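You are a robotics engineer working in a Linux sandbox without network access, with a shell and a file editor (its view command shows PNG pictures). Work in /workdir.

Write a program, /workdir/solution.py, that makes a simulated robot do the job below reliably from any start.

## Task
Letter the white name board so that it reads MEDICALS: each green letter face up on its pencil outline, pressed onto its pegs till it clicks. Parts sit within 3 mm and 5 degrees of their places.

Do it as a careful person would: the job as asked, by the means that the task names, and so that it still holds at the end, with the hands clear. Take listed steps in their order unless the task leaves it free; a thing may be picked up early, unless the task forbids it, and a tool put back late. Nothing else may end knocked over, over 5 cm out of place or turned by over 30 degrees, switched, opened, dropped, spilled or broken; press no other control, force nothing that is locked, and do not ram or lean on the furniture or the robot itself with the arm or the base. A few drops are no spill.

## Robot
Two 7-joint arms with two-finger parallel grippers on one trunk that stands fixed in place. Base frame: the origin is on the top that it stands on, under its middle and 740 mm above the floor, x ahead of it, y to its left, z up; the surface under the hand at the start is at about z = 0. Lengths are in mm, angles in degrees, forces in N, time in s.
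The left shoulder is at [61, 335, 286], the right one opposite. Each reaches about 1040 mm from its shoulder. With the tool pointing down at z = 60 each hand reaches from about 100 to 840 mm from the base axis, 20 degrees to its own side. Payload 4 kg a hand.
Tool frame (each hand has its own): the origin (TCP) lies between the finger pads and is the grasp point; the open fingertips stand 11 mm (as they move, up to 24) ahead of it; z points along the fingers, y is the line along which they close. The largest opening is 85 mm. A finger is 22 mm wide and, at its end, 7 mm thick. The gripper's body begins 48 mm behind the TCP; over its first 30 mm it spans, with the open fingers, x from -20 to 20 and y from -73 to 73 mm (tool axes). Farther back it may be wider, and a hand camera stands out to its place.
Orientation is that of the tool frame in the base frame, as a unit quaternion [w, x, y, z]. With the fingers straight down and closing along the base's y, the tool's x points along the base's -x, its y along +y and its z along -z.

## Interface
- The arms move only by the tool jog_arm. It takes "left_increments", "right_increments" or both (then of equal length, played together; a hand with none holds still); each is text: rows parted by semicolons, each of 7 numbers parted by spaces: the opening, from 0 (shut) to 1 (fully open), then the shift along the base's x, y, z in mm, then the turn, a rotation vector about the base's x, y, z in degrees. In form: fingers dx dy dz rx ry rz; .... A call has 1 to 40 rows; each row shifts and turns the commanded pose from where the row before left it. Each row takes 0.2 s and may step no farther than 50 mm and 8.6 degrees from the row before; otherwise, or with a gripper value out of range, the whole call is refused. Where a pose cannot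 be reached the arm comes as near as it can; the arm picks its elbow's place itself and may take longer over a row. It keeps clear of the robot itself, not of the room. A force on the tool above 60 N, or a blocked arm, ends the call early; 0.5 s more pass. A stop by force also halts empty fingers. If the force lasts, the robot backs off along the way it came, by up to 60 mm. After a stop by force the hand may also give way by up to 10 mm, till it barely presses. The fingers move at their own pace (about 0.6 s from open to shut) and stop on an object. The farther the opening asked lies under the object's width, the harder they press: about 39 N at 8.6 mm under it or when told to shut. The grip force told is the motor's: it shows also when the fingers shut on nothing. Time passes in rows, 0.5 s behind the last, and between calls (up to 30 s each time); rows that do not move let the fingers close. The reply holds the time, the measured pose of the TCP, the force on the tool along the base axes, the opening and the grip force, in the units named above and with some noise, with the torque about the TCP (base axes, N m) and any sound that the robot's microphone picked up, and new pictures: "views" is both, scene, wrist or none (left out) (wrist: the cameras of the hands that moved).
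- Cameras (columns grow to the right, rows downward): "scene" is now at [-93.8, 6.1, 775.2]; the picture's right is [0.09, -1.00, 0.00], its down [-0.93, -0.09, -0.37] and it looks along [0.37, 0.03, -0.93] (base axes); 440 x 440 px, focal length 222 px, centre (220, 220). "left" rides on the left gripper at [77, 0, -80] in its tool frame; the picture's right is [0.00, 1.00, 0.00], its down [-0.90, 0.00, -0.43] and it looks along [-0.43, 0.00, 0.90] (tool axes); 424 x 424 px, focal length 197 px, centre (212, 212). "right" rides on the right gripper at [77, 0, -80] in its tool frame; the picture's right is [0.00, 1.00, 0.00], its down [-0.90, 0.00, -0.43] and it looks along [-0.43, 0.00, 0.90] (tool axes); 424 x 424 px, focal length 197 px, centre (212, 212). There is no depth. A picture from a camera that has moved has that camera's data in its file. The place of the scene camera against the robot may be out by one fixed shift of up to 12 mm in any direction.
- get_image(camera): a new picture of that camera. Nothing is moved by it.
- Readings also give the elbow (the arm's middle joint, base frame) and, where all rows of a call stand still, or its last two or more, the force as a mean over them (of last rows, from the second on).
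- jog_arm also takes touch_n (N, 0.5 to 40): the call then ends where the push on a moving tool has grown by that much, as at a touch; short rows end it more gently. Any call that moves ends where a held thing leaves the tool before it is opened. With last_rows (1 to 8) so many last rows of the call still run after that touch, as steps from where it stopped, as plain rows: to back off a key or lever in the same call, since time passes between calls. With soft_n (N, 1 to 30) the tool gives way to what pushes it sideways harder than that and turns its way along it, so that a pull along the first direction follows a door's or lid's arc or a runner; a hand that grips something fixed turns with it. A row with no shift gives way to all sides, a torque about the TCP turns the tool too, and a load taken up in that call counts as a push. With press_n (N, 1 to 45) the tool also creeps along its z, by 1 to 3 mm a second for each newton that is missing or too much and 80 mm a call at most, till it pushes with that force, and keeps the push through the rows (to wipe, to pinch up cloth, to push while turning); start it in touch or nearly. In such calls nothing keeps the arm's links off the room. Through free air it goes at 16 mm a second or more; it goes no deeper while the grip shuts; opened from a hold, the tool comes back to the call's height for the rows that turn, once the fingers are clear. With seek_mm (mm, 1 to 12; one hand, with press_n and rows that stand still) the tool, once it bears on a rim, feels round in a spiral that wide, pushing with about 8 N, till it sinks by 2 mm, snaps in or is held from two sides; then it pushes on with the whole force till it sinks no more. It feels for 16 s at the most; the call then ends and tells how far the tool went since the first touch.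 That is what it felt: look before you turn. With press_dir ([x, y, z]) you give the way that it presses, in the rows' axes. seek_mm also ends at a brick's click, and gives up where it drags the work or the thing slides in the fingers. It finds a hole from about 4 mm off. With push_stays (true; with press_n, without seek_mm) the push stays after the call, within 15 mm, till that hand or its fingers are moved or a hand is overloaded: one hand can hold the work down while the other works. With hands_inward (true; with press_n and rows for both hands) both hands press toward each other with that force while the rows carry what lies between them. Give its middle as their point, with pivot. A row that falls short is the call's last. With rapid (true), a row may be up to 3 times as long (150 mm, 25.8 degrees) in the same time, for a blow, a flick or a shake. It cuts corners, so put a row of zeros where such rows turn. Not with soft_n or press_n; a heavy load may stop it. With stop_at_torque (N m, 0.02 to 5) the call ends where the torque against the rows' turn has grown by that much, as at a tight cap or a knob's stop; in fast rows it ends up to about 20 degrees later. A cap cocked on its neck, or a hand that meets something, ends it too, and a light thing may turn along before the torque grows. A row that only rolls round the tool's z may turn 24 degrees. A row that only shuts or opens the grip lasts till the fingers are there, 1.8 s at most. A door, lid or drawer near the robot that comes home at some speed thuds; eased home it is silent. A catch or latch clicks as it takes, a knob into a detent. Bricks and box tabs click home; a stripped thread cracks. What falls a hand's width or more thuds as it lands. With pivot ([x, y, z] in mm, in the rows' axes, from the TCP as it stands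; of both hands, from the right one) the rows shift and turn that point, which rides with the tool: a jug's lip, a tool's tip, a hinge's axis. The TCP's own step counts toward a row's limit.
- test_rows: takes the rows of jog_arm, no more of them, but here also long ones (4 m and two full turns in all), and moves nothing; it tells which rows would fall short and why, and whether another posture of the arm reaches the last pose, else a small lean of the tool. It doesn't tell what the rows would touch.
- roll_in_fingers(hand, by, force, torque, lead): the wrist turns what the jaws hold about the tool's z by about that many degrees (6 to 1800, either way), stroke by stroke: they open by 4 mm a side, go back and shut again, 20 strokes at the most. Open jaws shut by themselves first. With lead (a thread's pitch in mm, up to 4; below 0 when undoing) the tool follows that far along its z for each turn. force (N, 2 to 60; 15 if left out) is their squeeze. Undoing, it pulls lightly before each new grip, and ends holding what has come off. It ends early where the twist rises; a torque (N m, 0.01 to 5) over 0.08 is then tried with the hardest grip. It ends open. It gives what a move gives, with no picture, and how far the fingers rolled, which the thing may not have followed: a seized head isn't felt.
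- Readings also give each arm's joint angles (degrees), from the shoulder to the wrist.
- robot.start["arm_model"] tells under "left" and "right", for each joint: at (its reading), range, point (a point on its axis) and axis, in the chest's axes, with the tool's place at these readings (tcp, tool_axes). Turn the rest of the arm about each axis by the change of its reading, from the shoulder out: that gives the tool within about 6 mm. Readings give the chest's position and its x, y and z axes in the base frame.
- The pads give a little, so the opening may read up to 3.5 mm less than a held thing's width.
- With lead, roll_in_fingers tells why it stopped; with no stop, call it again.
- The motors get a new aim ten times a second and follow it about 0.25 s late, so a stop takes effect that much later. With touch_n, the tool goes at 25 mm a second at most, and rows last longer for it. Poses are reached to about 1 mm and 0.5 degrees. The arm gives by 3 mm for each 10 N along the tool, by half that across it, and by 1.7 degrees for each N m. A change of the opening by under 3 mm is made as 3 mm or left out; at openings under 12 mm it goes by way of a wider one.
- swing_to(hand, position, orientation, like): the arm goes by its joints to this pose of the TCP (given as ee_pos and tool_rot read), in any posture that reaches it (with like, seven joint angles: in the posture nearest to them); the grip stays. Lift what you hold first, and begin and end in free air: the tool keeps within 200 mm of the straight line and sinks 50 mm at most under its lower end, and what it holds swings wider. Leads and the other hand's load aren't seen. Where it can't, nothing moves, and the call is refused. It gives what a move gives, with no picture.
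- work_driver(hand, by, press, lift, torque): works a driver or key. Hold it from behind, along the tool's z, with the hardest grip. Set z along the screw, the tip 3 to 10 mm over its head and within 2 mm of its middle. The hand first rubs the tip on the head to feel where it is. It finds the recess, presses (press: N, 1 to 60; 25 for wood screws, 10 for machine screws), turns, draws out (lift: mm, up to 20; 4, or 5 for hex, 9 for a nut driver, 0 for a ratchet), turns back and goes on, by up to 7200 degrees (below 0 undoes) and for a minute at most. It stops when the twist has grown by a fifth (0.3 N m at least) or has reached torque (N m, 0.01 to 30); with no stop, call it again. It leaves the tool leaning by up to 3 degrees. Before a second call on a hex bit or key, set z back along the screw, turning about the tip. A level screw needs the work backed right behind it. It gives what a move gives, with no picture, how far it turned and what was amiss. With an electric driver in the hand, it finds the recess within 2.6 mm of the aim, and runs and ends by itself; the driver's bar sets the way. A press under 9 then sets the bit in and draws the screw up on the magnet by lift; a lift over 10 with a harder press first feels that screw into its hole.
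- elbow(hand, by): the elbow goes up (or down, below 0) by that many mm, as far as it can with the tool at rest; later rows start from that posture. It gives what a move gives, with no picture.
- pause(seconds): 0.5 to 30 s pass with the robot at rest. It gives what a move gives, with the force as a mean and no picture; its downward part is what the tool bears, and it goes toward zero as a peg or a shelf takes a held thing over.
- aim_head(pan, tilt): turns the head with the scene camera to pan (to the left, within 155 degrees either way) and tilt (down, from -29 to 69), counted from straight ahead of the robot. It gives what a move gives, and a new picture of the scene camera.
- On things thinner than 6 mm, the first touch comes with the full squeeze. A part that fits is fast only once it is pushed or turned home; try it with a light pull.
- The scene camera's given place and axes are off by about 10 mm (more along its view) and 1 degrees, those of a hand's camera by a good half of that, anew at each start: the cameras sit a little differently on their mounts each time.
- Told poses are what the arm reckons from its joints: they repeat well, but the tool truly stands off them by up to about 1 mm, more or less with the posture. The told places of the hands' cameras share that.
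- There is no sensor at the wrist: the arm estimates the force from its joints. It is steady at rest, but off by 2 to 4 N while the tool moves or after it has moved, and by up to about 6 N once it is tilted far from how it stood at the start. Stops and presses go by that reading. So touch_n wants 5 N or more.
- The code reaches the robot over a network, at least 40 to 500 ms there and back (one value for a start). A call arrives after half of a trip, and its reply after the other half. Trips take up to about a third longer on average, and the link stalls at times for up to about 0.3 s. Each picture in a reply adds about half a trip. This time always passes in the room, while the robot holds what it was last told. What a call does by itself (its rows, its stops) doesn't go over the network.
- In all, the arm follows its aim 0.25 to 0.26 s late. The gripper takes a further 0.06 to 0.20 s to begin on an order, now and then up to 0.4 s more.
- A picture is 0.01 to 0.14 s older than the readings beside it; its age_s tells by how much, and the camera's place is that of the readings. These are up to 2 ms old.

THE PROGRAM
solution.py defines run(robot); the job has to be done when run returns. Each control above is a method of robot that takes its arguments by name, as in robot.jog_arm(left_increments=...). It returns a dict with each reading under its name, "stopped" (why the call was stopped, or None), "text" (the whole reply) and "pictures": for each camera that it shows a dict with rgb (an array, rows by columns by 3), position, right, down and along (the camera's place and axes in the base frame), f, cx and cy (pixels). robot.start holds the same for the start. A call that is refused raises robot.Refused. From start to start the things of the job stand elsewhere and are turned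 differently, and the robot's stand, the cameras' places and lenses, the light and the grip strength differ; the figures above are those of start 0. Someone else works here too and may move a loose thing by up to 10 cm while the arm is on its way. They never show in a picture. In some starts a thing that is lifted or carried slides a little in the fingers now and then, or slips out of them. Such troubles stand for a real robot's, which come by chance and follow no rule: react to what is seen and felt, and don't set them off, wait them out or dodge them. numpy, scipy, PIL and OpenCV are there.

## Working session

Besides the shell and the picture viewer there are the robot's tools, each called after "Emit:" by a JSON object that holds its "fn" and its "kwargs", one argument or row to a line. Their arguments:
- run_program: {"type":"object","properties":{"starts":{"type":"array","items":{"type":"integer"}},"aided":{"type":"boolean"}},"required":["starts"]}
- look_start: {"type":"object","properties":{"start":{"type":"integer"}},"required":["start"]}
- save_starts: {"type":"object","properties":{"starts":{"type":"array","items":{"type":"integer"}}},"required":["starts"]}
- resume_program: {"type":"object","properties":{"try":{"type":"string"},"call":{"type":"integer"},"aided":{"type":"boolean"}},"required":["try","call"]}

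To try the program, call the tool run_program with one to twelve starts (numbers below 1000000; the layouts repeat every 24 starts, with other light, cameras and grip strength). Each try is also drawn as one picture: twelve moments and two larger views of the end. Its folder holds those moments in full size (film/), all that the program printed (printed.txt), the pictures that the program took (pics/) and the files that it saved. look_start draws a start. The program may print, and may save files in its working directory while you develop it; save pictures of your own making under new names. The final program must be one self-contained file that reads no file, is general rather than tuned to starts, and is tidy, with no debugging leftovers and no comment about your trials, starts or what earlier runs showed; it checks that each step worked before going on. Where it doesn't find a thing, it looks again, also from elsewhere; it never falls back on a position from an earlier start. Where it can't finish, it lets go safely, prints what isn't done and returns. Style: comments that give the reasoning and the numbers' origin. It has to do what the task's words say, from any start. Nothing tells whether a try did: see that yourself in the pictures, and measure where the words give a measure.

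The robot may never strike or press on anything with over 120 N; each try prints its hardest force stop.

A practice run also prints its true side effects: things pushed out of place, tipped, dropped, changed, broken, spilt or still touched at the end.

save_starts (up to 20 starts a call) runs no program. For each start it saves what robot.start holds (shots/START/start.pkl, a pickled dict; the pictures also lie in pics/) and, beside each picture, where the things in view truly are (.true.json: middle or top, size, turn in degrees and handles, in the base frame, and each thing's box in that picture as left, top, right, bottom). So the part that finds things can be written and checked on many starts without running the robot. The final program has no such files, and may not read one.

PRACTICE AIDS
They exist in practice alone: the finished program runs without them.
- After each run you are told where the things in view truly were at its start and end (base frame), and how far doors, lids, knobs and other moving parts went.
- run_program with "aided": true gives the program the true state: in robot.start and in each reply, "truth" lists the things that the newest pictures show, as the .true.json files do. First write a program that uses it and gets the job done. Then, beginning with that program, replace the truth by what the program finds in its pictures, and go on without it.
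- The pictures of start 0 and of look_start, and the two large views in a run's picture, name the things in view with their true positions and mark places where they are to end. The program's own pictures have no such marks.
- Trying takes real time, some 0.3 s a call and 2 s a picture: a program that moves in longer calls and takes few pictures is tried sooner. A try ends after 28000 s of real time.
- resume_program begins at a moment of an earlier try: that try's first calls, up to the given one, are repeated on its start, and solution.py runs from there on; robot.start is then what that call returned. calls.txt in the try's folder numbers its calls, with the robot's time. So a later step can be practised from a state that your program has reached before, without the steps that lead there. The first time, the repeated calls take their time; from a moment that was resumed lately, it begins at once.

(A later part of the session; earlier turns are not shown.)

```bash
cd /workdir; ls; ls dev runs; cat dev/base.py; cat dev/kin.py; cat dev/e3.py
```

```text
dev
pics
runs
shots
solution.py
start0
dev:
avg.npy
avg.py
ba.py
ba2.py
base.py
col.py
e1.py
e2.py
e3.py
kin.py
list.py
m0.png
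m1.png
m2.png
m3.png
mont.py
poly.pkl
poly.py
rect.py
runs
shots
showlog.py
t.py
v.png
v2.png
views.pkl

runs:
002_start1
004_start0
005_start11
005_start2
006_start0
import numpy as np, pickle, cv2
from scipy.spatial.transform import Rotation as Rot

def rz(d): return Rot.from_euler('z', d, degrees=True).as_matrix()
def rv(v): return Rot.from_rotvec(np.asarray(v,float), degrees=True).as_matrix()
DOWN=np.diag([-1.,1,-1])
def qmat(q): return Rot.from_quat([q[1],q[2],q[3],q[0]]).as_matrix()
def mquat(R):
    q=Rot.from_matrix(R).as_quat(); return [float(q[3]),float(q[0]),float(q[1]),float(q[2])]
class X:
    def __init__(s,robot):
        s.r=robot; s.last=robot.start; s.log=[]; s.g={'left':1.,'right':1.}
    def pose(s,h): return np.array(s.last[h+'_ee_pos']), qmat(s.last[h+'_tool_rot'])
    def rows(s,h,p,R,step=40,astep=8,g=None,still=0):
        p0,R0=s.pose(h); d=np.asarray(p,float)-p0
        w=Rot.from_matrix(R@R0.T).as_rotvec(degrees=True)
        n=int(max(1,np.ceil(np.linalg.norm(d)/step),np.ceil(np.linalg.norm(w)/astep)))
        if g is not None: s.g[h]=g
        rows=[[s.g[h],*(d/n),*(w/n)]]*n+[[s.g[h],0,0,0,0,0,0]]*still
        return ';'.join(' '.join('%.3f'%v for v in r) for r in rows)
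    def move(s,h,p,R,step=40,astep=8,g=None,still=0,**kw):
        s.last=s.r.jog_arm(**{h+'_increments':s.rows(h,p,R,step,astep,g,still)},**kw)
        q,Q=s.pose(h)
        print('move',h,np.round(p,1),'err',np.round(q-p,1),np.round(Rot.from_matrix(Q@R.T).as_rotvec(degrees=True),2),s.last['stopped'],s.last[h+'_joint angles'],s.last[h+'_contact_force'],s.last[h+'_grip_width'],'t',s.last['t'])
        return s.last
    def snap(s,h,tag=''):
        r=s.r.get_image(camera=h)
        s.log.append(dict(tag=tag,hand=h,pic=r['pictures'][h],rd={k:v for k,v in r.items() if k!='pictures'},last={k:v for k,v in s.last.items() if k!='pictures'}))
        return r
    def save(s,name='log.pkl'):
        pickle.dump(s.log,open(name,'wb'))
def truth(robot):
    t=robot.start['truth']
    if isinstance(t,dict): t=t['things']
    return {x['name']:x for x in t}
def ry(d): return Rot.from_euler('y', d, degrees=True).as_matrix()
UPPER,FORE,HAND=420.8,314.4,309.5
MIR=np.diag([1.,-1,1])
def ik(h,p,R,swivel=0):
    p=np.array(p,float)
    if h=='right': p=MIR@p; R=MIR@R@MIR
    S=np.array([60,330,286.]); W=p-HAND*R[:,2]; d=W-S; L=np.linalg.norm(d)
    if L>UPPER+FORE-1: return None
    u=d/L; up=np.array([0,0,1.])-u[2]*u; up/=np.linalg.norm(up); up=rv(u*swivel)@up
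    a=(UPPER**2-FORE**2+L*L)/(2*L)
    if abs(a)>UPPER: return None
    e=u*a+up*np.sqrt(UPPER**2-a*a); f=d-e
    q1=-np.degrees(np.arctan2(e[1],e[0])); q2=np.degrees(np.arccos(e[2]/UPPER))
    if abs((q1+np.degrees(np.arctan2(d[1],d[0]))+180)%360-180)>120: q1=(q1+360)%360-180; q2=-q2
    A=rz(-q1)@ry(q2); g=A.T@f
    q3=np.degrees(np.arctan2(g[1],g[0])); q4=np.degrees(np.arccos(g[2]/FORE))
    A=A@rz(q3)@ry(q4); g=A.T@R[:,2]
    q5=np.degrees(np.arctan2(g[1],g[0])); q6=np.degrees(np.arccos(np.clip(g[2],-1,1)))
    if abs(q5)>100: q5=(q5+360)%360-180; q6=-q6
    A=A@rz(q5)@ry(q6); g=A.T@R[:,0]
    q7=np.degrees(np.arctan2(-g[1],-g[0]))
    return np.array([q1,q2,q3,q4,q5,q6,q7])
CX=dict(zip('medicals',(-169,-111,-58,-16.5,23.5,77,129,175)))
GX=dict(m=18,e=-2,d=-8,i=0,c=2.5,a=-9,l=-9,s=0)
PARK={'left':np.array([420,335,470.]),'right':np.array([420,-335,470.])}
def swing(x,h,p,R):
    q=ik(h,p,R)
    x.last=x.r.swing_to(hand=h,position=[float(v) for v in p],orientation=mquat(R),like=[float(v) for v in q])
    print('swing',h,np.round(q),x.last[h+'_joint angles'],x.last['stopped'],x.last['t'])
def extra(x):
    return [l for l in x.last['text'].split('\n') if not l.startswith(('left','right_','chest','head','t:','right joints'))]
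def run(robot):
    x=X(robot)
    T=truth(robot)
    b=T['name board']; c=np.array(b['centre']); B=rz(b['yaw'])
    for h in PARK: swing(x,h,PARK[h],rz(180)@DOWN)
    robot.get_image(camera='scene')
    h='right'
    for n in 'ecam':
        t=T['letter '+n]
        best=None
        for fl in (0,180):
            R0=rz(t['yaw']+fl)@DOWN; R1=rz(b['yaw']+fl)@DOWN
            p0=np.array(t['centre'])+rz(t['yaw'])@[GX[n],0,0]; p0[2]=23
            p1=c+B@[CX[n]+GX[n],-20,0]; p1[2]=41
            q0,q1=ik(h,p0,R0),ik(h,p1,R1)
            cost=max(abs(q0[6]),abs(q1[6]))
            if best is None or cost<best[0]: best=(cost,p0,R0,p1,R1,q0,q1)
        _,p0,R0,p1,R1,q0,q1=best
        up=np.array([0,0,1.])
        swing(x,h,p0+120*up,R0)
        x.move(h,p0+60*up,R0,g=.8,still=2); x.snap(h,n+' hover')
        x.move(h,p0,R0,step=15,still=1); x.snap(h,n+' open')
        x.move(h,p0,R0,g=0,still=3); x.snap(h,n+' shut'); print(x.last[h+'_finger_force'])
        x.move(h,p0+60*up,R0,step=20,still=1); x.snap(h,n+' lifted')
        a0=t['yaw']; d=(b['yaw']-a0+180)%360-180
        d=min((d,d+360,d-360),key=lambda d:abs(q0[6]+d-q1[6]))
        for k in (1,2,3):
            x.move(h,p0+60*up+(p1-18*up-p0)*k/3,rz(d*k/3)@R0)
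        print('elbow',x.last[h+'_elbow'],np.round(q1))
        x.move(h,p1+13*up,R1,step=15,still=2); x.snap(h,n+' over')
        x.move(h,p1-2*up,R1,step=1,touch_n=6); print(extra(x)); x.snap(h,n+' touch')
        for k in range(14):
            x.last=robot.jog_arm(right_increments='0 0 0 -1 0 0 0;0 0 0 0 0 0 0;0 0 0 0 0 0 0')
            print('  ',x.last[h+'_ee_pos'],x.last[h+'_mean force'],x.last[h+'_moment'],x.last[h+'_grip_width'],extra(x))
            if x.last[h+'_contact_force'][2]>35: break
        x.snap(h,n+' pressed')
        p,R=x.pose(h)
        x.move(h,p,R,g=.8,still=2)
        x.move(h,p+60*up,R,still=2); x.snap(h,n+' left')
        print([t for t in x.log[-1]['rd']['truth'] if t['name']=='letter '+n],c+B@[CX[n],-20,0])
        x.move(h,p+110*up,R)
    x.save()
```

```bash
cd /workdir; cat dev/ba.py; cat dev/ba2.py; cat dev/showlog.py; cat runs/006_start0/printed.txt | head -120
```

```text
import pickle, numpy as np, cv2, sys
from scipy.spatial.transform import Rotation as Rot
from scipy.optimize import least_squares
from scipy.ndimage import map_coordinates
np.set_printoptions(precision=3,suppress=True,linewidth=170)
def rz(d): return Rot.from_euler('z', d, degrees=True).as_matrix()
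def camR(p):
    R=np.stack([p['right'],p['down'],p['along']],1); U,_,V=np.linalg.svd(R); return U@V
def project(p,cal,P):
    R=camR(p); c=p['position']+R@cal[:3]; R=R@Rot.from_rotvec(cal[3:6],degrees=True).as_matrix()
    d=(P-c)@R; xy=d[...,:2]/d[...,2:3]
    r2=(xy**2).sum(-1,keepdims=True)
    xy=xy*(1+cal[7]*r2)
    return xy*(p['f']+cal[6])+np.array([p['cx'],p['cy']])-.5
def bw(b,Q):
    Q=np.asarray(Q,float)
    if Q.shape[-1]==2: Q=np.concatenate([Q,0*Q[...,:1]],-1)
    return Q@rz(b[3]).T+b[:3]
def ortho(p,cal,b,res=.25,ext=(245,80),z=0):
    xs=np.arange(-ext[0],ext[0],res)+res/2; ys=np.arange(ext[1],-ext[1],-res)-res/2
    X,Y=np.meshgrid(xs,ys); uv=project(p,cal,bw(b,np.stack([X,Y,0*X+z],-1))).astype('f4')
    return cv2.remap(p['rgb'],uv[...,0],uv[...,1],cv2.INTER_CUBIC),uv
if __name__=='__main__':
    L=pickle.load(open('runs/005_start11/log.pkl','rb'))
    b=np.array([263,112,18,-91.])
    ims=[ortho(L[i]['pic'],np.zeros(8),b,res=.3)[0][:,:,::-1] for i in (0,2,15)]
    cv2.imwrite('dev/v.png',np.vstack(ims))
    # finger mask from the darkest pixels over all pictures
    M=np.max([l['pic']['rgb'].max(2) for l in L],0)
    cv2.imwrite('dev/v2.png',M)
from ba import *
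def band_pts(a,bb):
    Q=[];N=[]
    for s in (1,-1):
        for x in np.arange(-220,221,4): Q.append((x,s*bb)); N.append((0,s))
        for y in np.arange(-56,57,2): Q.append((s*a,y)); N.append((s,0))
    return np.array(Q,float),np.array(N,float)
def measure(p,cal,b,Q,N,W):
    t=np.arange(-W,W+.01,.25)
    P=Q[:,None]+N[:,None]*t[None,:,None]
    uv=project(p,cal,bw(b,P))
    im=p['rgb'].astype('f4')
    ch=[map_coordinates(im[...,k],[uv[...,1],uv[...,0]],order=1,cval=np.nan) for k in range(3)]
    R,G,B=ch
    g=(G-np.maximum(R,B))/(G+30)
    k=np.argmax(np.nan_to_num(g,nan=-1),1); gm=g[np.arange(len(g)),k]
    ok=np.isfinite(g).all(1)&(gm>.12)
    if W>5:
        tt=t[k]
    else:
        lin=R**2.2 if GAMMA else R
        w0=lin[:,:3].mean(1); w1=lin[:,-3:].mean(1)
        base=w0[:,None]+(w1-w0)[:,None]*np.linspace(0,1,len(t))
        d=np.clip(1-lin/base-.15,0,None)
        tt=(d*t).sum(1)/(d.sum(1)+1e-9)
        ok&=(np.abs(w0-w1)<.25*w0)&(R[:,0]>90)&(R[:,-1]>90)
    obs=project(p,cal,bw(b,Q+N*tt[:,None]))
    T=np.stack([-N[:,1],N[:,0]],1)
    d=project(p,cal,bw(b,Q+T))-project(p,cal,bw(b,Q)); n=np.stack([-d[:,1],d[:,0]],1); n/=np.linalg.norm(n,axis=1)[:,None]
    return ok,obs,n
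GAMMA=False
def solve(L,b0,free_f=True,perview=False):
    x=np.zeros(8+4+2+(6*len(L) if perview else 0)); x[8:12]=b0; x[12:14]=(228,63)
    def cal(x,i):
        c=x[:8].copy()
        if perview: c[:6]+=x[14+6*i:20+6*i]
        return c
    for W in (14,10,6,4,4,4):
        Q,N=band_pts(*x[12:14])
        M=[measure(l['pic'],cal(x,i),x[8:12],Q,N,W) for i,l in enumerate(L)]
        def res(x,sep=False):
            Q,N=band_pts(*x[12:14])
            r=[((project(l['pic'],cal(x,i),bw(x[8:12],Q[ok]))-obs[ok])*n[ok]).sum(1) for i,(l,(ok,obs,n)) in enumerate(zip(L,M))]
            if sep: return r
            pri=[x[:3]/20,x[3:6]/2,x[6:7]*(0.01 if free_f else 100),x[7:8]*(1 if free_f else 1e4)]
            if perview: pri.append(x[14:]*np.tile([1,1,1,5,5,5],len(L)))
            return np.concatenate(r+pri)
        x=least_squares(res,x,loss='soft_l1',f_scale=.3,max_nfev=15).x
    r=res(x,True)
    print('cal',x[:8],'board',x[8:12],'band',x[12:14]); print(' mad',np.array([np.median(np.abs(a)) for a in r]))
    if perview: print(x[14:].reshape(-1,6))
    return x,[cal(x,i) for i in range(len(L))]
if __name__=='__main__':
    for f,b0 in (('runs/005_start11/log.pkl',(263,112,18,-91)),('runs/005_start2/log.pkl',(251,-33,18,85))):
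        A=pickle.load(open(f,'rb'))
        for h in ('right','left'):
            L=[l for l in A if l['hand']==h]
            solve(L,b0); solve(L,b0,False)
import pickle,sys,cv2,numpy as np
L=pickle.load(open(sys.argv[1],'rb'))
idx=[int(a) for a in sys.argv[3:]] or range(len(L))
sc=float(sys.argv[2])
ims=[]
for i in idx:
    im=cv2.resize(L[i]['pic']['rgb'][:,:,::-1],(int(424*sc),)*2,interpolation=cv2.INTER_CUBIC)
    cv2.putText(im,f"{i} {L[i]['tag']}",(5,20),0,.6,(0,0,255),2); ims.append(im)
n=max(1,int(1750//(424*sc)))
while len(ims)%n: ims.append(ims[0]*0)
cv2.imwrite('/workdir/dev/v.png',np.vstack([np.hstack(ims[i:i+n]) for i in range(0,len(ims),n)]))
swing left [ -1.   8.   0.  68.  -0. 104.   1.] [1.0, 7.4, 2.4, 68.5, -0.3, 104.1, 1.3] None 7.8
swing right [ -1.   8.   0.  68.  -0. 104.   1.] [-3.0, 7.7, -2.8, 68.3, 0.6, 104.1, 0.3] None 15.1
swing right [21. 37. -0. 85.  0. 58. 94.] [19.6, 37.6, -2.8, 84.7, 2.2, 58.0, 91.9] None 20.5
move right [ 545.2 -140.2   83. ] err [-0.1  0.2  0.1] [ 0.35 -0.09  0.  ] None [20.1, 42.2, -1.6, 88.6, 1.0, 49.1, 93.0] [-4.6, -0.2, -0.7] 67.9 t 21.8
move right [ 545.2 -140.2   23. ] err [0.1 0.1 0.2] [-0.1   0.06  0.  ] None [20.4, 48.0, -1.5, 90.3, 2.0, 41.8, 92.1] [-3.7, -0.4, 0.5] 67.9 t 23.7
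move right [ 545.2 -140.2   23. ] err [ 0.2 -0.   0.8] [-0.1   0.06  0.  ] None [20.3, 48.0, -1.6, 90.3, 1.9, 41.8, 92.1] [-4.0, -0.3, 1.9] 0.0 t 25.1
31.8
move right [ 545.2 -140.2   83. ] err [ 0.   0.2 -0.5] [-0.16 -0.04  0.  ] None [19.9, 42.3, -2.3, 88.5, 2.3, 49.3, 91.9] [-4.0, 0.3, 1.8] 0.0 t 26.6
move right [420.9 -69.6  83. ] err [-0.2 -0.3 -0.1] [ 0.09 -0.07 -0.04] None [35.7, 34.8, 0.1, 104.7, -0.2, 40.4, 73.6] [-2.6, -0.2, 2.1] 0.0 t 28.1
move right [296.6   1.1  83. ] err [-1.3 -0.4 -0.1] [ 0.02 -0.16  0.07] None [55.5, 31.3, 1.5, 112.3, -1.2, 36.3, 49.8] [-1.5, 0.3, 0.6] 0.0 t 29.5
move right [172.4  71.7  83. ] err [ 1.2  0.5 -0.2] [ 0.09 -0.08  0.13] None [77.4, 32.3, 4.7, 110.1, -4.1, 37.6, 26.9] [-2.6, -0.5, 1.6] 0.0 t 31.0
elbow [113.9, -111.0, 641.1] [ 74.  37.   0. 112.  -0.  31.  23.]
move right [172.4  71.7  54. ] err [ 0.3 -0.3 -0.2] [0.16 0.01 0.13] None [76.9, 35.7, 4.0, 111.5, -4.4, 32.9, 27.1] [-2.1, -1.0, 2.2] 0.0 t 32.4
move right [172.4  71.7  39. ] err [-0.1 -0.2  2.8] [ 0.09 -0.08 -0.35] stopped in row 15 (right hand): the force on the tool changed by as much as was asked; the commanded pose now lies on the row's line, as far along as the tool got [76.8, 37.2, 3.8, 111.9, -4.6, 31.0, 26.7] [-3.4, -1.3, 3.3] 0.0 t 36.3
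["stopped in row 15 (right hand): the force on the tool changed by as much as was asked; the commanded pose now lies on the row's line, as far along as the tool got"]
   [172.3, 71.6, 41.7] [-3.53, -1.6, 5.35] [0.14, -0.34, 0.24] 0.0 []
   [172.3, 71.6, 41.7] [-3.72, -2.22, 7.76] [0.1, -0.36, 0.22] 0.0 []
   [172.3, 71.6, 41.7] [-3.89, -2.83, 10.15] [0.07, -0.36, 0.25] 0.0 []
   [172.3, 71.6, 41.7] [-4.1, -3.4, 12.43] [0.07, -0.36, 0.22] 0.0 []
   [172.3, 71.6, 41.7] [-4.29, -4.03, 14.65] [0.06, -0.36, 0.25] 0.0 []
   [172.3, 71.6, 41.7] [-4.48, -4.62, 16.92] [0.04, -0.35, 0.24] 0.0 []
   [172.3, 71.6, 41.7] [-4.58, -5.15, 19.19] [0.0, -0.34, 0.23] 0.0 []
   [172.3, 71.6, 41.7] [-4.72, -5.75, 21.44] [-0.01, -0.36, 0.26] 0.0 []
   [172.3, 71.6, 41.7] [-4.88, -6.35, 23.64] [-0.01, -0.36, 0.23] 0.0 []
   [172.3, 71.6, 41.7] [-5.05, -6.97, 25.9] [-0.04, -0.34, 0.23] 0.0 []
   [172.3, 71.6, 41.7] [-5.19, -7.53, 28.08] [-0.08, -0.35, 0.23] 0.0 []
   [172.3, 71.6, 41.7] [-5.34, -8.08, 30.37] [-0.07, -0.32, 0.24] 0.0 []
   [172.3, 71.6, 41.7] [-5.45, -8.69, 32.6] [-0.1, -0.33, 0.24] 0.0 []
   [172.3, 71.6, 41.7] [-5.61, -9.25, 34.83] [-0.11, -0.33, 0.23] 0.0 []
move right [172.3  71.6  41.7] err [ 0.1  0.  -0.1] [ 0.09 -0.08 -0.16] None [76.7, 37.2, 3.7, 111.9, -4.3, 30.9, 26.4] [-3.9, -1.5, 0.9] 67.9 t 55.0
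move right [172.3  71.6 101.7] err [ -0.2  -0.2 -13.9] [-0.1   0.4   0.32] None [76.4, 31.8, 3.5, 109.7, -3.4, 38.8, 26.2] [-2.4, 0.1, 1.7] 67.9 t 56.3
[{'name': 'letter e', 'centre': [500.0, -116.0, 8.0], 'size': [38.0, 54.0, 16.0], 'yaw': -69.0, 'tilt': 0, 'foot_top_z': [0.0, 16.0]}] [172.62157985  69.73523596  13.        ]
move right [172.3  71.6 151.7] err [ 0.1 -0.3  0.5] [ 0.09 -0.08 -0.16] None [77.0, 25.0, 3.8, 105.8, -2.0, 49.1, 24.2] [-4.0, -0.3, -1.3] 67.9 t 57.4
swing right [  11.   14.   -0.  126.    0.   40. -131.] [12.2, 13.9, 2.0, 126.2, -1.0, 39.7, -129.5] None 65.9
move right [ 358.2 -272.8   83. ] err [-0.1 -0.1 -0.7] [-0.35 -0.07  0.1 ] None [12.9, 22.9, 2.5, 130.7, -1.4, 26.5, -129.3] [-2.0, -2.0, 2.5] 67.9 t 67.2
move right [ 358.2 -272.8   23. ] err [-0.4 -0.4  0.4] [0.2  0.11 0.1 ] None [11.3, 33.0, 1.2, 133.3, -3.4, 13.8, -127.0] [-3.3, -0.4, 2.2] 67.9 t 68.9
move right [ 358.2 -272.8   23. ] err [ 0.6 -0.1  0.9] [ 0.1   0.06 -0.41] None [11.4, 33.0, 1.3, 133.2, -3.6, 13.9, -127.2] [-4.1, 0.8, 4.9] 53.5 t 70.8
38.7
move right [ 358.2 -272.8   83. ] err [-0.4  0.3 -0.4] [-0.31  0.08  0.1 ] None [11.7, 22.8, 0.9, 130.6, -0.1, 26.6, -130.7] [-5.0, -0.5, -0.1] 53.5 t 72.3
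move right [ 301.9 -204.    83. ] err [-0.   0.3 -0.3] [0.   0.   0.28] None [13.3, 21.7, -17.5, 135.4, 15.6, 24.5, -91.3] [-2.4, -2.9, 0.3] 53.5 t 74.9
move right [ 245.6 -135.1   83. ] err [ 1.   1.1 -0.4] [-0.09 -0.14 -0.18] None [17.5, 25.2, -36.9, 135.4, 33.4, 28.0, -57.4] [-2.8, -2.1, 0.9] 53.5 t 77.5
move right [189.3 -66.2  83. ] err [-0.3 -0.1 -0.5] [-0.25  0.07 -0.19] None [23.0, 35.2, -56.4, 130.8, 49.1, 39.4, -19.0] [-3.1, -1.1, 1.9] 53.5 t 80.0
elbow [281.9, -245.0, 633.1] [ 64.  29.  -0. 135.   0.  16.  33.]
move right [189.3 -66.2  54. ] err [ 0.4 -0.9 -0.2] [-0.25  0.07  0.29] None [27.8, 38.1, -49.7, 132.6, 56.3, 34.5, -24.6] [-4.2, 0.1, 2.1] 53.5 t 81.4
move right [189.3 -66.2  39. ] err [0.4 0.5 6. ] [0.24 0.1  0.29] stopped in row 12 (right hand): the force on the tool changed by as much as was asked; the commanded pose now lies on the row's line, as far along as the tool got [29.3, 38.9, -47.4, 133.1, 59.0, 32.4, -26.7] [-4.4, 0.7, 3.3] 53.5 t 84.5
["stopped in row 12 (right hand): the force on the tool changed by as much as was asked; the commanded pose now lies on the row's line, as far along as the tool got"]
   [189.7, -65.7, 44.9] [-4.0, 0.58, 5.89] [-0.19, -0.5, 0.21] 53.5 []
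   [189.7, -65.7, 44.8] [-3.92, 0.26, 9.53] [-0.21, -0.45, 0.21] 53.5 []
   [189.8, -65.7, 44.7] [-3.36, -0.23, 12.87] [-0.24, -0.29, 0.22] 53.5 []
   [189.9, -65.8, 44.6] [-2.18, -0.95, 16.15] [-0.24, -0.07, 0.25] 53.5 []
   [189.9, -65.8, 44.5] [-1.51, -1.4, 18.79] [-0.2, 0.06, 0.25] 53.5 []
   [189.9, -65.7, 44.6] [-1.09, -1.71, 21.94] [-0.24, 0.12, 0.27] 53.5 []
   [189.9, -65.7, 44.6] [-1.04, -1.7, 22.22] [-0.22, 0.14, 0.26] 53.5 []
   [190.0, -65.7, 44.5] [-0.27, -2.2, 25.35] [-0.24, 0.27, 0.28] 53.5 []
   [190.0, -65.7, 44.4] [0.08, -2.45, 28.75] [-0.29, 0.37, 0.3] 53.5 []
   [190.1, -65.6, 44.3] [0.66, -2.8, 32.04] [-0.34, 0.45, 0.31] 53.5 []
   [190.1, -65.6, 44.2] [1.07, -3.0, 35.65] [-0.37, 0.53, 0.35] 53.5 []
move right [190.1 -65.6  44.2] err [-0.1  0.1  0.3] [0. 0. 0.] None [27.8, 39.8, -48.3, 132.3, 57.1, 33.0, -24.1] [-4.2, -0.9, 1.9] 68.4 t 99.8
move right [190.1 -65.6 104.2] err [ -0.9  -0.5 -10.1] [ 0.24 -1.28 -0.09] None [21.3, 33.3, -57.9, 130.3, 46.0, 40.0, -15.6] [-3.9, -0.6, -1.1] 68.4 t 101.1
[{'name': 'letter c', 'centre': [189.0, -62.0, 26.0], 'size': [43.0, 54.0, 16.0], 'yaw': -83.0, 'tilt': 0, 'foot_top_z': [18.0, 34.0]}] [189.01300654 -63.76222143  13.        ]
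move right [190.1 -65.6 154.2] err [0.2 0.2 0.1] [ 0.26 -0.23 -0.09] None [9.8, 28.6, -70.8, 124.6, 34.1, 50.7, -4.4] [-2.9, -1.5, 2.0] 68.4 t 102.2
swing right [ 13.  24.  -0. 110.   0.  46. 137.] [10.8, 23.9, -2.2, 110.2, 1.2, 46.1, 136.3] None 110.0
move right [ 445.2 -243.5   83. ] err [-0.2 -0.5  0.2] [ 0.08 -0.14 -0.02] None [11.9, 30.3, -0.7, 114.4, 0.7, 35.2, 136.9] [-3.9, 0.6, 1.3] 68.4 t 111.3
move right [ 445.2 -243.5   23. ] err [-0.4 -0.2  0.1] [ 0.08 -0.14 -0.02] None [11.7, 38.1, -1.1, 116.6, 1.6, 25.2, 135.9] [-1.5, -2.1, 0.6] 68.4 t 113.2
move right [ 445.2 -243.5   23. ] err [0.2 0.3 0.7] [ 0.06  0.22 -0.02] None [11.5, 38.2, -1.3, 116.2, 1.6, 25.8, 136.0] [-2.8, -1.1, 4.3] 54.0 t 115.1
39.0
move right [ 445.2 -243.5   83. ] err [-0.3  0.   0. ] [ 0.03  0.11 -0.02] None [12.0, 30.4, -0.6, 114.2, 0.5, 35.5, 137.0] [-5.1, -1.5, 0.5] 54.0 t 116.5
move right [ 361.6 -198.3   83. ] err [-0.7  0.4 -0.7] [-0.39 -0.33  0.13] None [27.1, 24.9, 4.1, 126.5, -2.6, 28.7, 111.4] [-2.4, -2.5, -1.1] 54.0 t 117.8
move right [ 278.  -153.1   83. ] err [ 0.3 -0.2  0.6] [ 0.47  0.1  -0.01] None [46.3, 20.8, 10.0, 134.9, -9.3, 24.7, 86.2] [-3.5, -0.3, -0.1] 54.0 t 118.9
move right [ 194.4 -107.9   83. ] err [ 0.1 -0.3 -0.6] [-0.4  -0.11 -0.11] None [71.2, 19.6, 15.4, 138.5, -12.3, 23.3, 51.6] [-2.3, -2.2, 1.4] 54.0 t 120.1
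elbow [111.1, -197.2, 682.0] [ 59.  28.   0. 141.  -0.  12.  38.]
move right [ 194.4 -107.9   54. ] err [ 0.7 -0.2  0.2] [0.16 0.01 0.13] None [66.0, 24.9, 10.0, 140.3, -16.3, 15.6, 55.9] [-2.5, 0.3, 1.7] 54.0 t 121.5
move right [ 194.4 -107.9   39. ] err [0.8 0.4 9.6] [0.16 0.01 0.13] stopped in row 10 (right hand): the force on the tool changed by as much as was asked; the commanded pose now lies on the row's line, as far along as the tool got [65.2, 26.1, 9.0, 140.4, -16.8, 14.2, 56.2] [-2.3, -0.1, 2.9] 54.0 t 124.1
["stopped in row 10 (right hand): the force on the tool changed by as much as was asked; the commanded pose now lies on the row's line, as far along as the tool got"]
   [195.2, -107.4, 48.6] [-2.69, -0.09, 5.06] [0.0, -0.26, 0.26] 54.0 []
   [195.2, -107.4, 48.6] [-3.0, -0.33, 8.19] [-0.01, -0.29, 0.26] 54.0 []
   [195.2, -107.4, 48.6] [-3.27, -0.6, 11.28] [-0.06, -0.3, 0.26] 54.0 []
   [195.2, -107.3, 48.5] [-3.57, -0.78, 14.2] [-0.09, -0.33, 0.27] 54.0 []
   [195.3, -106.8, 47.8] [-4.24, -0.63, 15.83] [-0.05, -0.41, 0.31] 54.0 []
   [195.3, -106.7, 47.5] [-3.09, 0.33, 16.45] [-0.03, -0.46, 0.32] 54.0 []
   [195.6, -106.1, 46.3] [-3.6, 0.99, 16.42] [0.04, -0.55, 0.36] 54.0 []
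   [195.6, -106.0, 46.0] [-4.18, 1.79, 16.42] [0.07, -0.53, 0.36] 54.0 []
   [195.5, -105.8, 45.4] [-3.65, 1.63, 18.37] [0.08, -0.42, 0.39] 54.0 []
   [195.6, -105.7, 45.2] [-3.4, 0.82, 22.58] [0.07, -0.32, 0.43] 54.0 []
   [195.6, -105.7, 45.1] [-3.33, 0.51, 25.28] [0.06, -0.23, 0.48] 54.0 []
   [195.6, -105.7, 45.1] [-3.29, 0.53, 25.57] [0.06, -0.19, 0.48] 54.0 []
   [195.7, -105.6, 45.0] [-3.19, 0.24, 28.49] [0.04, -0.13, 0.49] 54.0 []
   [195.7, -105.6, 44.9] [-3.13, -0.05, 31.34] [0.02, -0.03, 0.52] 54.0 []
move right [ 195.7 -105.6   44.9] err [-0.1 -0.2  0.1] [-0.17  0.15  0.  ] None [63.6, 27.0, 7.4, 140.1, -16.9, 13.7, 56.9] [-3.8, -0.5, 2.2] 68.9 t 142.4
move right [ 195.7 -105.6  104.9] err [ -0.4  -2.2 -10.4] [-0.06 -0.41 -0.49] None [70.4, 17.2, 15.0, 137.9, -10.7, 25.6, 50.4] [-3.1, 0.3, 0.2] 68.9 t 143.8
[{'name': 'letter a', 'centre': [195.0, -116.0, 31.0], 'size': [50.0, 54.0, 16.0], 'yaw': -84.0, 'tilt': 11, 'foot_top_z': [18.0, 44.0]}] [ 195.53301641 -116.86344054   13.        ]
move right [ 195.7 -105.6  154.9] err [ 0.  -0.6  0. ] [ 0.25 -0.06 -0.16] None [73.1, 7.3, 17.2, 132.3, -4.4, 40.5, 44.5] [-2.9, -1.4, 2.2] 68.9 t 144.8
swing right [ 32.  23.   0. 112.  -0.  45. -67.] [32.4, 23.1, 0.2, 111.5, 0.1, 45.6, -67.0] None 151.2
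move right [ 387.3 -122.7   83. ] err [-0.2 -0.3 -0.2] [ 0.18 -0.18 -0.17] None [32.4, 29.6, 0.4, 115.9, -0.5, 34.2, -66.9] [-4.2, -0.4, 0.6] 68.9 t 152.5
move right [ 387.3 -122.7   23. ] err [-1.   0.2  0.1] [ 0.18 -0.18 -0.17] None [32.6, 37.6, 0.5, 118.2, -0.9, 24.1, -66.6] [-3.7, -1.4, 2.0] 68.9 t 154.2
move right [ 387.3 -122.7   23. ] err [0.9 0.1 0.3] [ 0.    0.   -0.17] None [32.5, 37.7, 0.5, 117.6, -0.9, 24.7, -66.4] [-3.9, -1.8, 0.1] 54.0 t 156.1
38.4
move right [ 387.3 -122.7   83. ] err [0.1 0.1 0.2] [ 0.11 -0.03  0.34] None [32.7, 29.7, 0.8, 115.7, -0.8, 34.6, -66.0] [-2.6, -0.1, 0.6] 54.0 t 157.6
move right [314.1 -45.3  83. ] err [-0.9  0.4 -0.3] [-0.33 -0.14 -0.05] None [41.1, 30.0, -10.1, 116.3, 9.5, 34.7, -48.8] [-0.5, -1.7, 1.9] 54.0 t 159.4
move right [240.9  32.1  83. ] err [1.4 0.3 0.8] [-0.26  0.   -0.13] None [47.9, 33.5, -21.7, 111.4, 19.1, 38.8, -28.4] [-3.7, -2.1, -0.7] 54.0 t 161.2
move right [167.7 109.4  83. ] err [-0.6 -0.7 -0.4] [-0.01  0.16 -0.19] None [54.1, 40.7, -33.8, 102.3, 30.0, 46.3, -5.9] [-2.1, 0.2, -0.3] 54.0 t 162.9
elbow [225.0, -113.9, 607.1] [ 76.  40.  -0. 105.   0.  35.  21.]
move right [167.7 109.4  54. ] err [ 0.4 -0.5  0.6] [-0.01  0.16  0.29] None [55.4, 43.4, -31.7, 103.4, 32.3, 42.4, -7.2] [-3.8, 0.7, 0.4] 54.0 t 164.3
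move right [167.7 109.4  39. ] err [ 0.7 -0.5  9.4] [-0.01  0.16  0.29] stopped in row 11 (right hand): the force on the tool changed by as much as was asked; the commanded pose now lies on the row's line, as far along as the tool got [55.7, 44.0, -31.2, 103.6, 32.7, 41.6, -7.5] [-4.4, -0.8, 1.0] 54.0 t 167.0
["stopped in row 11 (right hand): the force on the tool changed by as much as was asked; the commanded pose now lies on the row's line, as far along as the tool got"]
   [168.4, 108.9, 48.4] [-4.37, -1.33, 3.07] [0.09, -0.42, 0.14] 54.0 []
   [168.4, 108.9, 48.4] [-4.48, -1.95, 5.24] [0.05, -0.41, 0.15] 54.0 []
   [168.4, 108.9, 48.4] [-4.58, -2.53, 7.4] [0.05, -0.41, 0.15] 54.0 []
   [168.4, 109.0, 48.4] [-4.73, -3.16, 9.57] [0.02, -0.39, 0.15] 54.0 []
   [168.4, 109.0, 48.4] [-4.83, -3.7, 11.69] [-0.02, -0.4, 0.14] 54.0 []
   [168.4, 109.1, 48.4] [-4.95, -4.33, 13.84] [-0.04, -0.37, 0.14] 54.0 []
   [168.4, 109.1, 48.4] [-5.03, -4.93, 15.95] [-0.07, -0.38, 0.15] 54.0 []
   [168.4, 109.2, 48.4] [-5.14, -5.49, 18.12] [-0.1, -0.37, 0.15] 54.0 []
   [168.4, 109.3, 48.4] [-5.25, -6.11, 20.23] [-0.12, -0.38, 0.15] 54.0 []
   [168.4, 109.3, 48.4] [-5.36, -6.74, 22.31] [-0.14, -0.38, 0.15] 54.0 []
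   [168.5, 109.4, 48.4] [-5.47, -7.37, 24.48] [-0.17, -0.37, 0.15] 54.0 []
   [168.5, 109.7, 48.4] [-5.56, -7.96, 26.55] [-0.19, -0.37, 0.14] 54.0 []
   [168.5, 109.8, 48.3] [-5.61, -8.54, 28.64] [-0.21, -0.35, 0.15] 54.0 []
   [168.5, 110.0, 48.1] [-5.71, -8.92, 30.19] [-0.23, -0.33, 0.12] 54.0 []
move right [168.5 110.   48.1] err [0.1 0.  0. ] [0. 0. 0.] None [56.1, 44.2, -30.9, 103.3, 32.7, 41.9, -7.6] [-3.7, -1.6, 0.2] 67.9 t 185.4
```

```bash
cd /workdir; python3 - <<'E'
import pickle
for f in ('runs/006_start0/log.pkl','runs/004_start0/log.pkl'):
    L=pickle.load(open(f,'rb'))
    print([ (i,l['tag']) for i,l in enumerate(L)])
E
ls runs/006_start0 runs/006_start0/pics | head -30; python3 dev/showlog.py runs/006_start0/log.pkl 1.35 8 9 11 12 15 20
```

```text
[(0, 'e hover'), (1, 'e open'), (2, 'e shut'), (3, 'e lifted'), (4, 'e over'), (5, 'e touch'), (6, 'e pressed'), (7, 'e left'), (8, 'c hover'), (9, 'c open'), (10, 'c shut'), (11, 'c lifted'), (12, 'c over'), (13, 'c touch'), (14, 'c pressed'), (15, 'c left'), (16, 'a hover'), (17, 'a open'), (18, 'a shut'), (19, 'a lifted'), (20, 'a over'), (21, 'a touch'), (22, 'a pressed'), (23, 'a left'), (24, 'm hover'), (25, 'm open'), (26, 'm shut'), (27, 'm lifted'), (28, 'm over'), (29, 'm touch'), (30, 'm pressed'), (31, 'm left')]
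[(0, ''), (1, 'board'), (2, 'board'), (3, 'board'), (4, 'board'), (5, 'board'), (6, 'board'), (7, 'board'), (8, 'i'), (9, 'm'), (10, 'e'), (11, 'c'), (12, 'a'), (13, 'i'), (14, 'i')]
runs/006_start0:
calls.txt
film
film.png
log.pkl
pics
printed.txt
solution.py

runs/006_start0/pics:
000_left.json
000_left.png
000_right.json
000_right.png
000_scene.json
000_scene.png
005_scene.json
005_scene.png
009_right.json
009_right.png
011_right.json
011_right.png
013_right.json
013_right.png
016_right.json
016_right.png
022_right.json
022_right.png
024_right.json
024_right.png
```

View /workdir/dev/v.png

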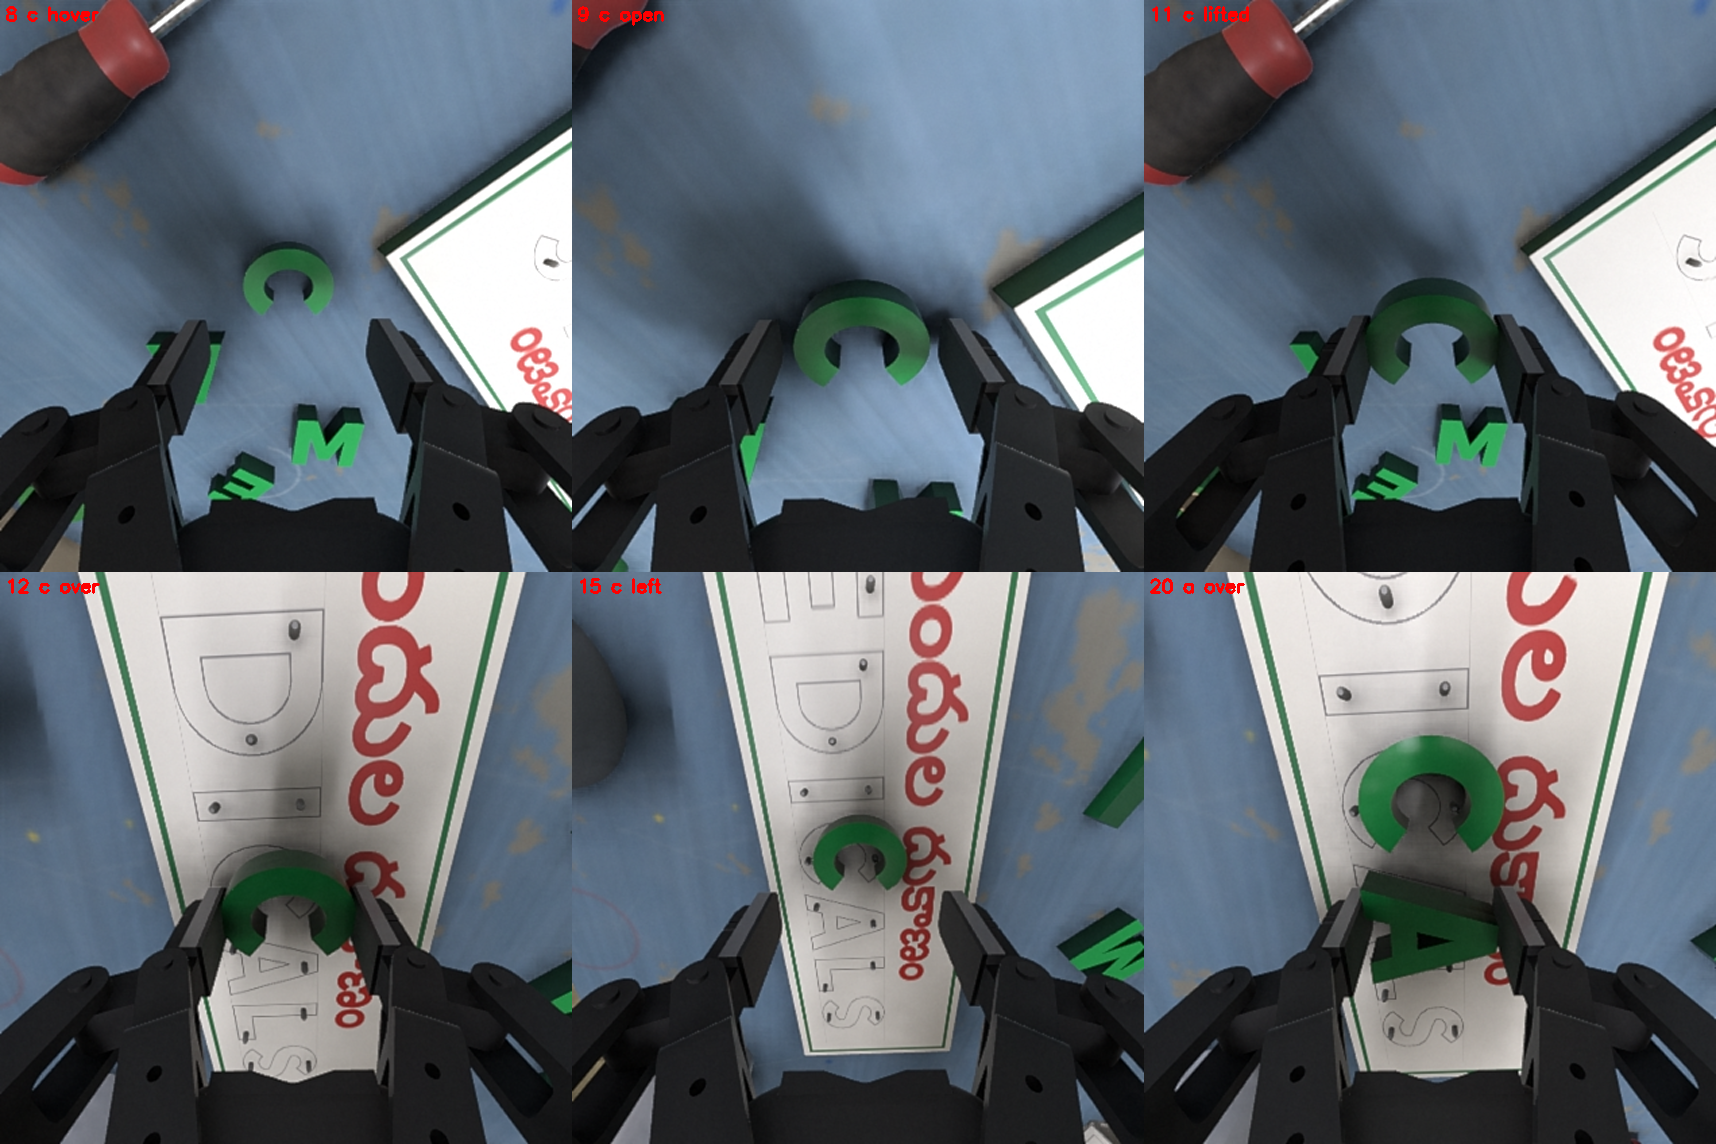

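```bash
cd /workdir; python3 - <<'E'
import cv2,numpy as np
ims=[cv2.imread('runs/006_start0/pics/005_scene.png')]+[cv2.imread(f'shots/{i}/pics/000_scene.png') for i in (2,4,8,10,20)]
ims=[cv2.resize(i,(600,600),interpolation=cv2.INTER_CUBIC) for i in ims]
cv2.imwrite('dev/v.png',np.vstack([np.hstack(ims[:3]),np.hstack(ims[3:])]))
E
cat shots/4/pics/000_scene.true.json | python3 -c "
import json,sys
d=json.load(sys.stdin)
d=d['things'] if isinstance(d,dict) else d
for t in d: print(t['name'],t.get('centre'),t.get('size'),t.get('yaw'))"
```

```text
name board [223.0, 19.0, 13.0] [470.0, 140.0, 25.0] -93.0
letter m [497.0, -152.0, 8.0] [52.0, 54.0, 16.0] 3.0
letter e [363.0, -183.0, 8.0] [38.0, 54.0, 16.0] 113.0
letter d [429.0, 217.0, 8.0] [44.0, 54.0, 16.0] 1.0
letter i [464.0, -245.0, 7.0] [13.0, 54.0, 16.0] -103.0
letter c [387.0, -297.0, 8.0] [43.0, 54.0, 16.0] 98.0
letter a [400.0, 45.0, 8.0] [50.0, 54.0, 16.0] -29.0
letter l [161.0, 347.0, 8.0] [36.0, 54.0, 16.0] 12.0
letter s [405.0, 315.0, 8.0] [40.0, 53.0, 16.0] -95.0
spring clamp [620.0, 231.0, 12.0] [152.0, 43.0, 23.0] -110.0
duct tape [590.0, 430.0, 24.0] [115.0, 115.0, 48.0] 90.0
insulating tape [610.0, -140.0, 10.0] [62.0, 62.0, 19.0] 90.0
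steel parts dish [590.0, 30.0, 21.0] [150.0, 146.0, 42.0] 90.0
cross screwdriver [298.0, -355.0, 15.0] [204.0, 34.0, 31.0] -180.0
name slat [418.0, -490.0, 6.0] [159.0, 31.0, 11.0] -90.0
leaflet [582.0, -580.0, 133.0] [420.0, 193.0, 265.0] -90.0
```

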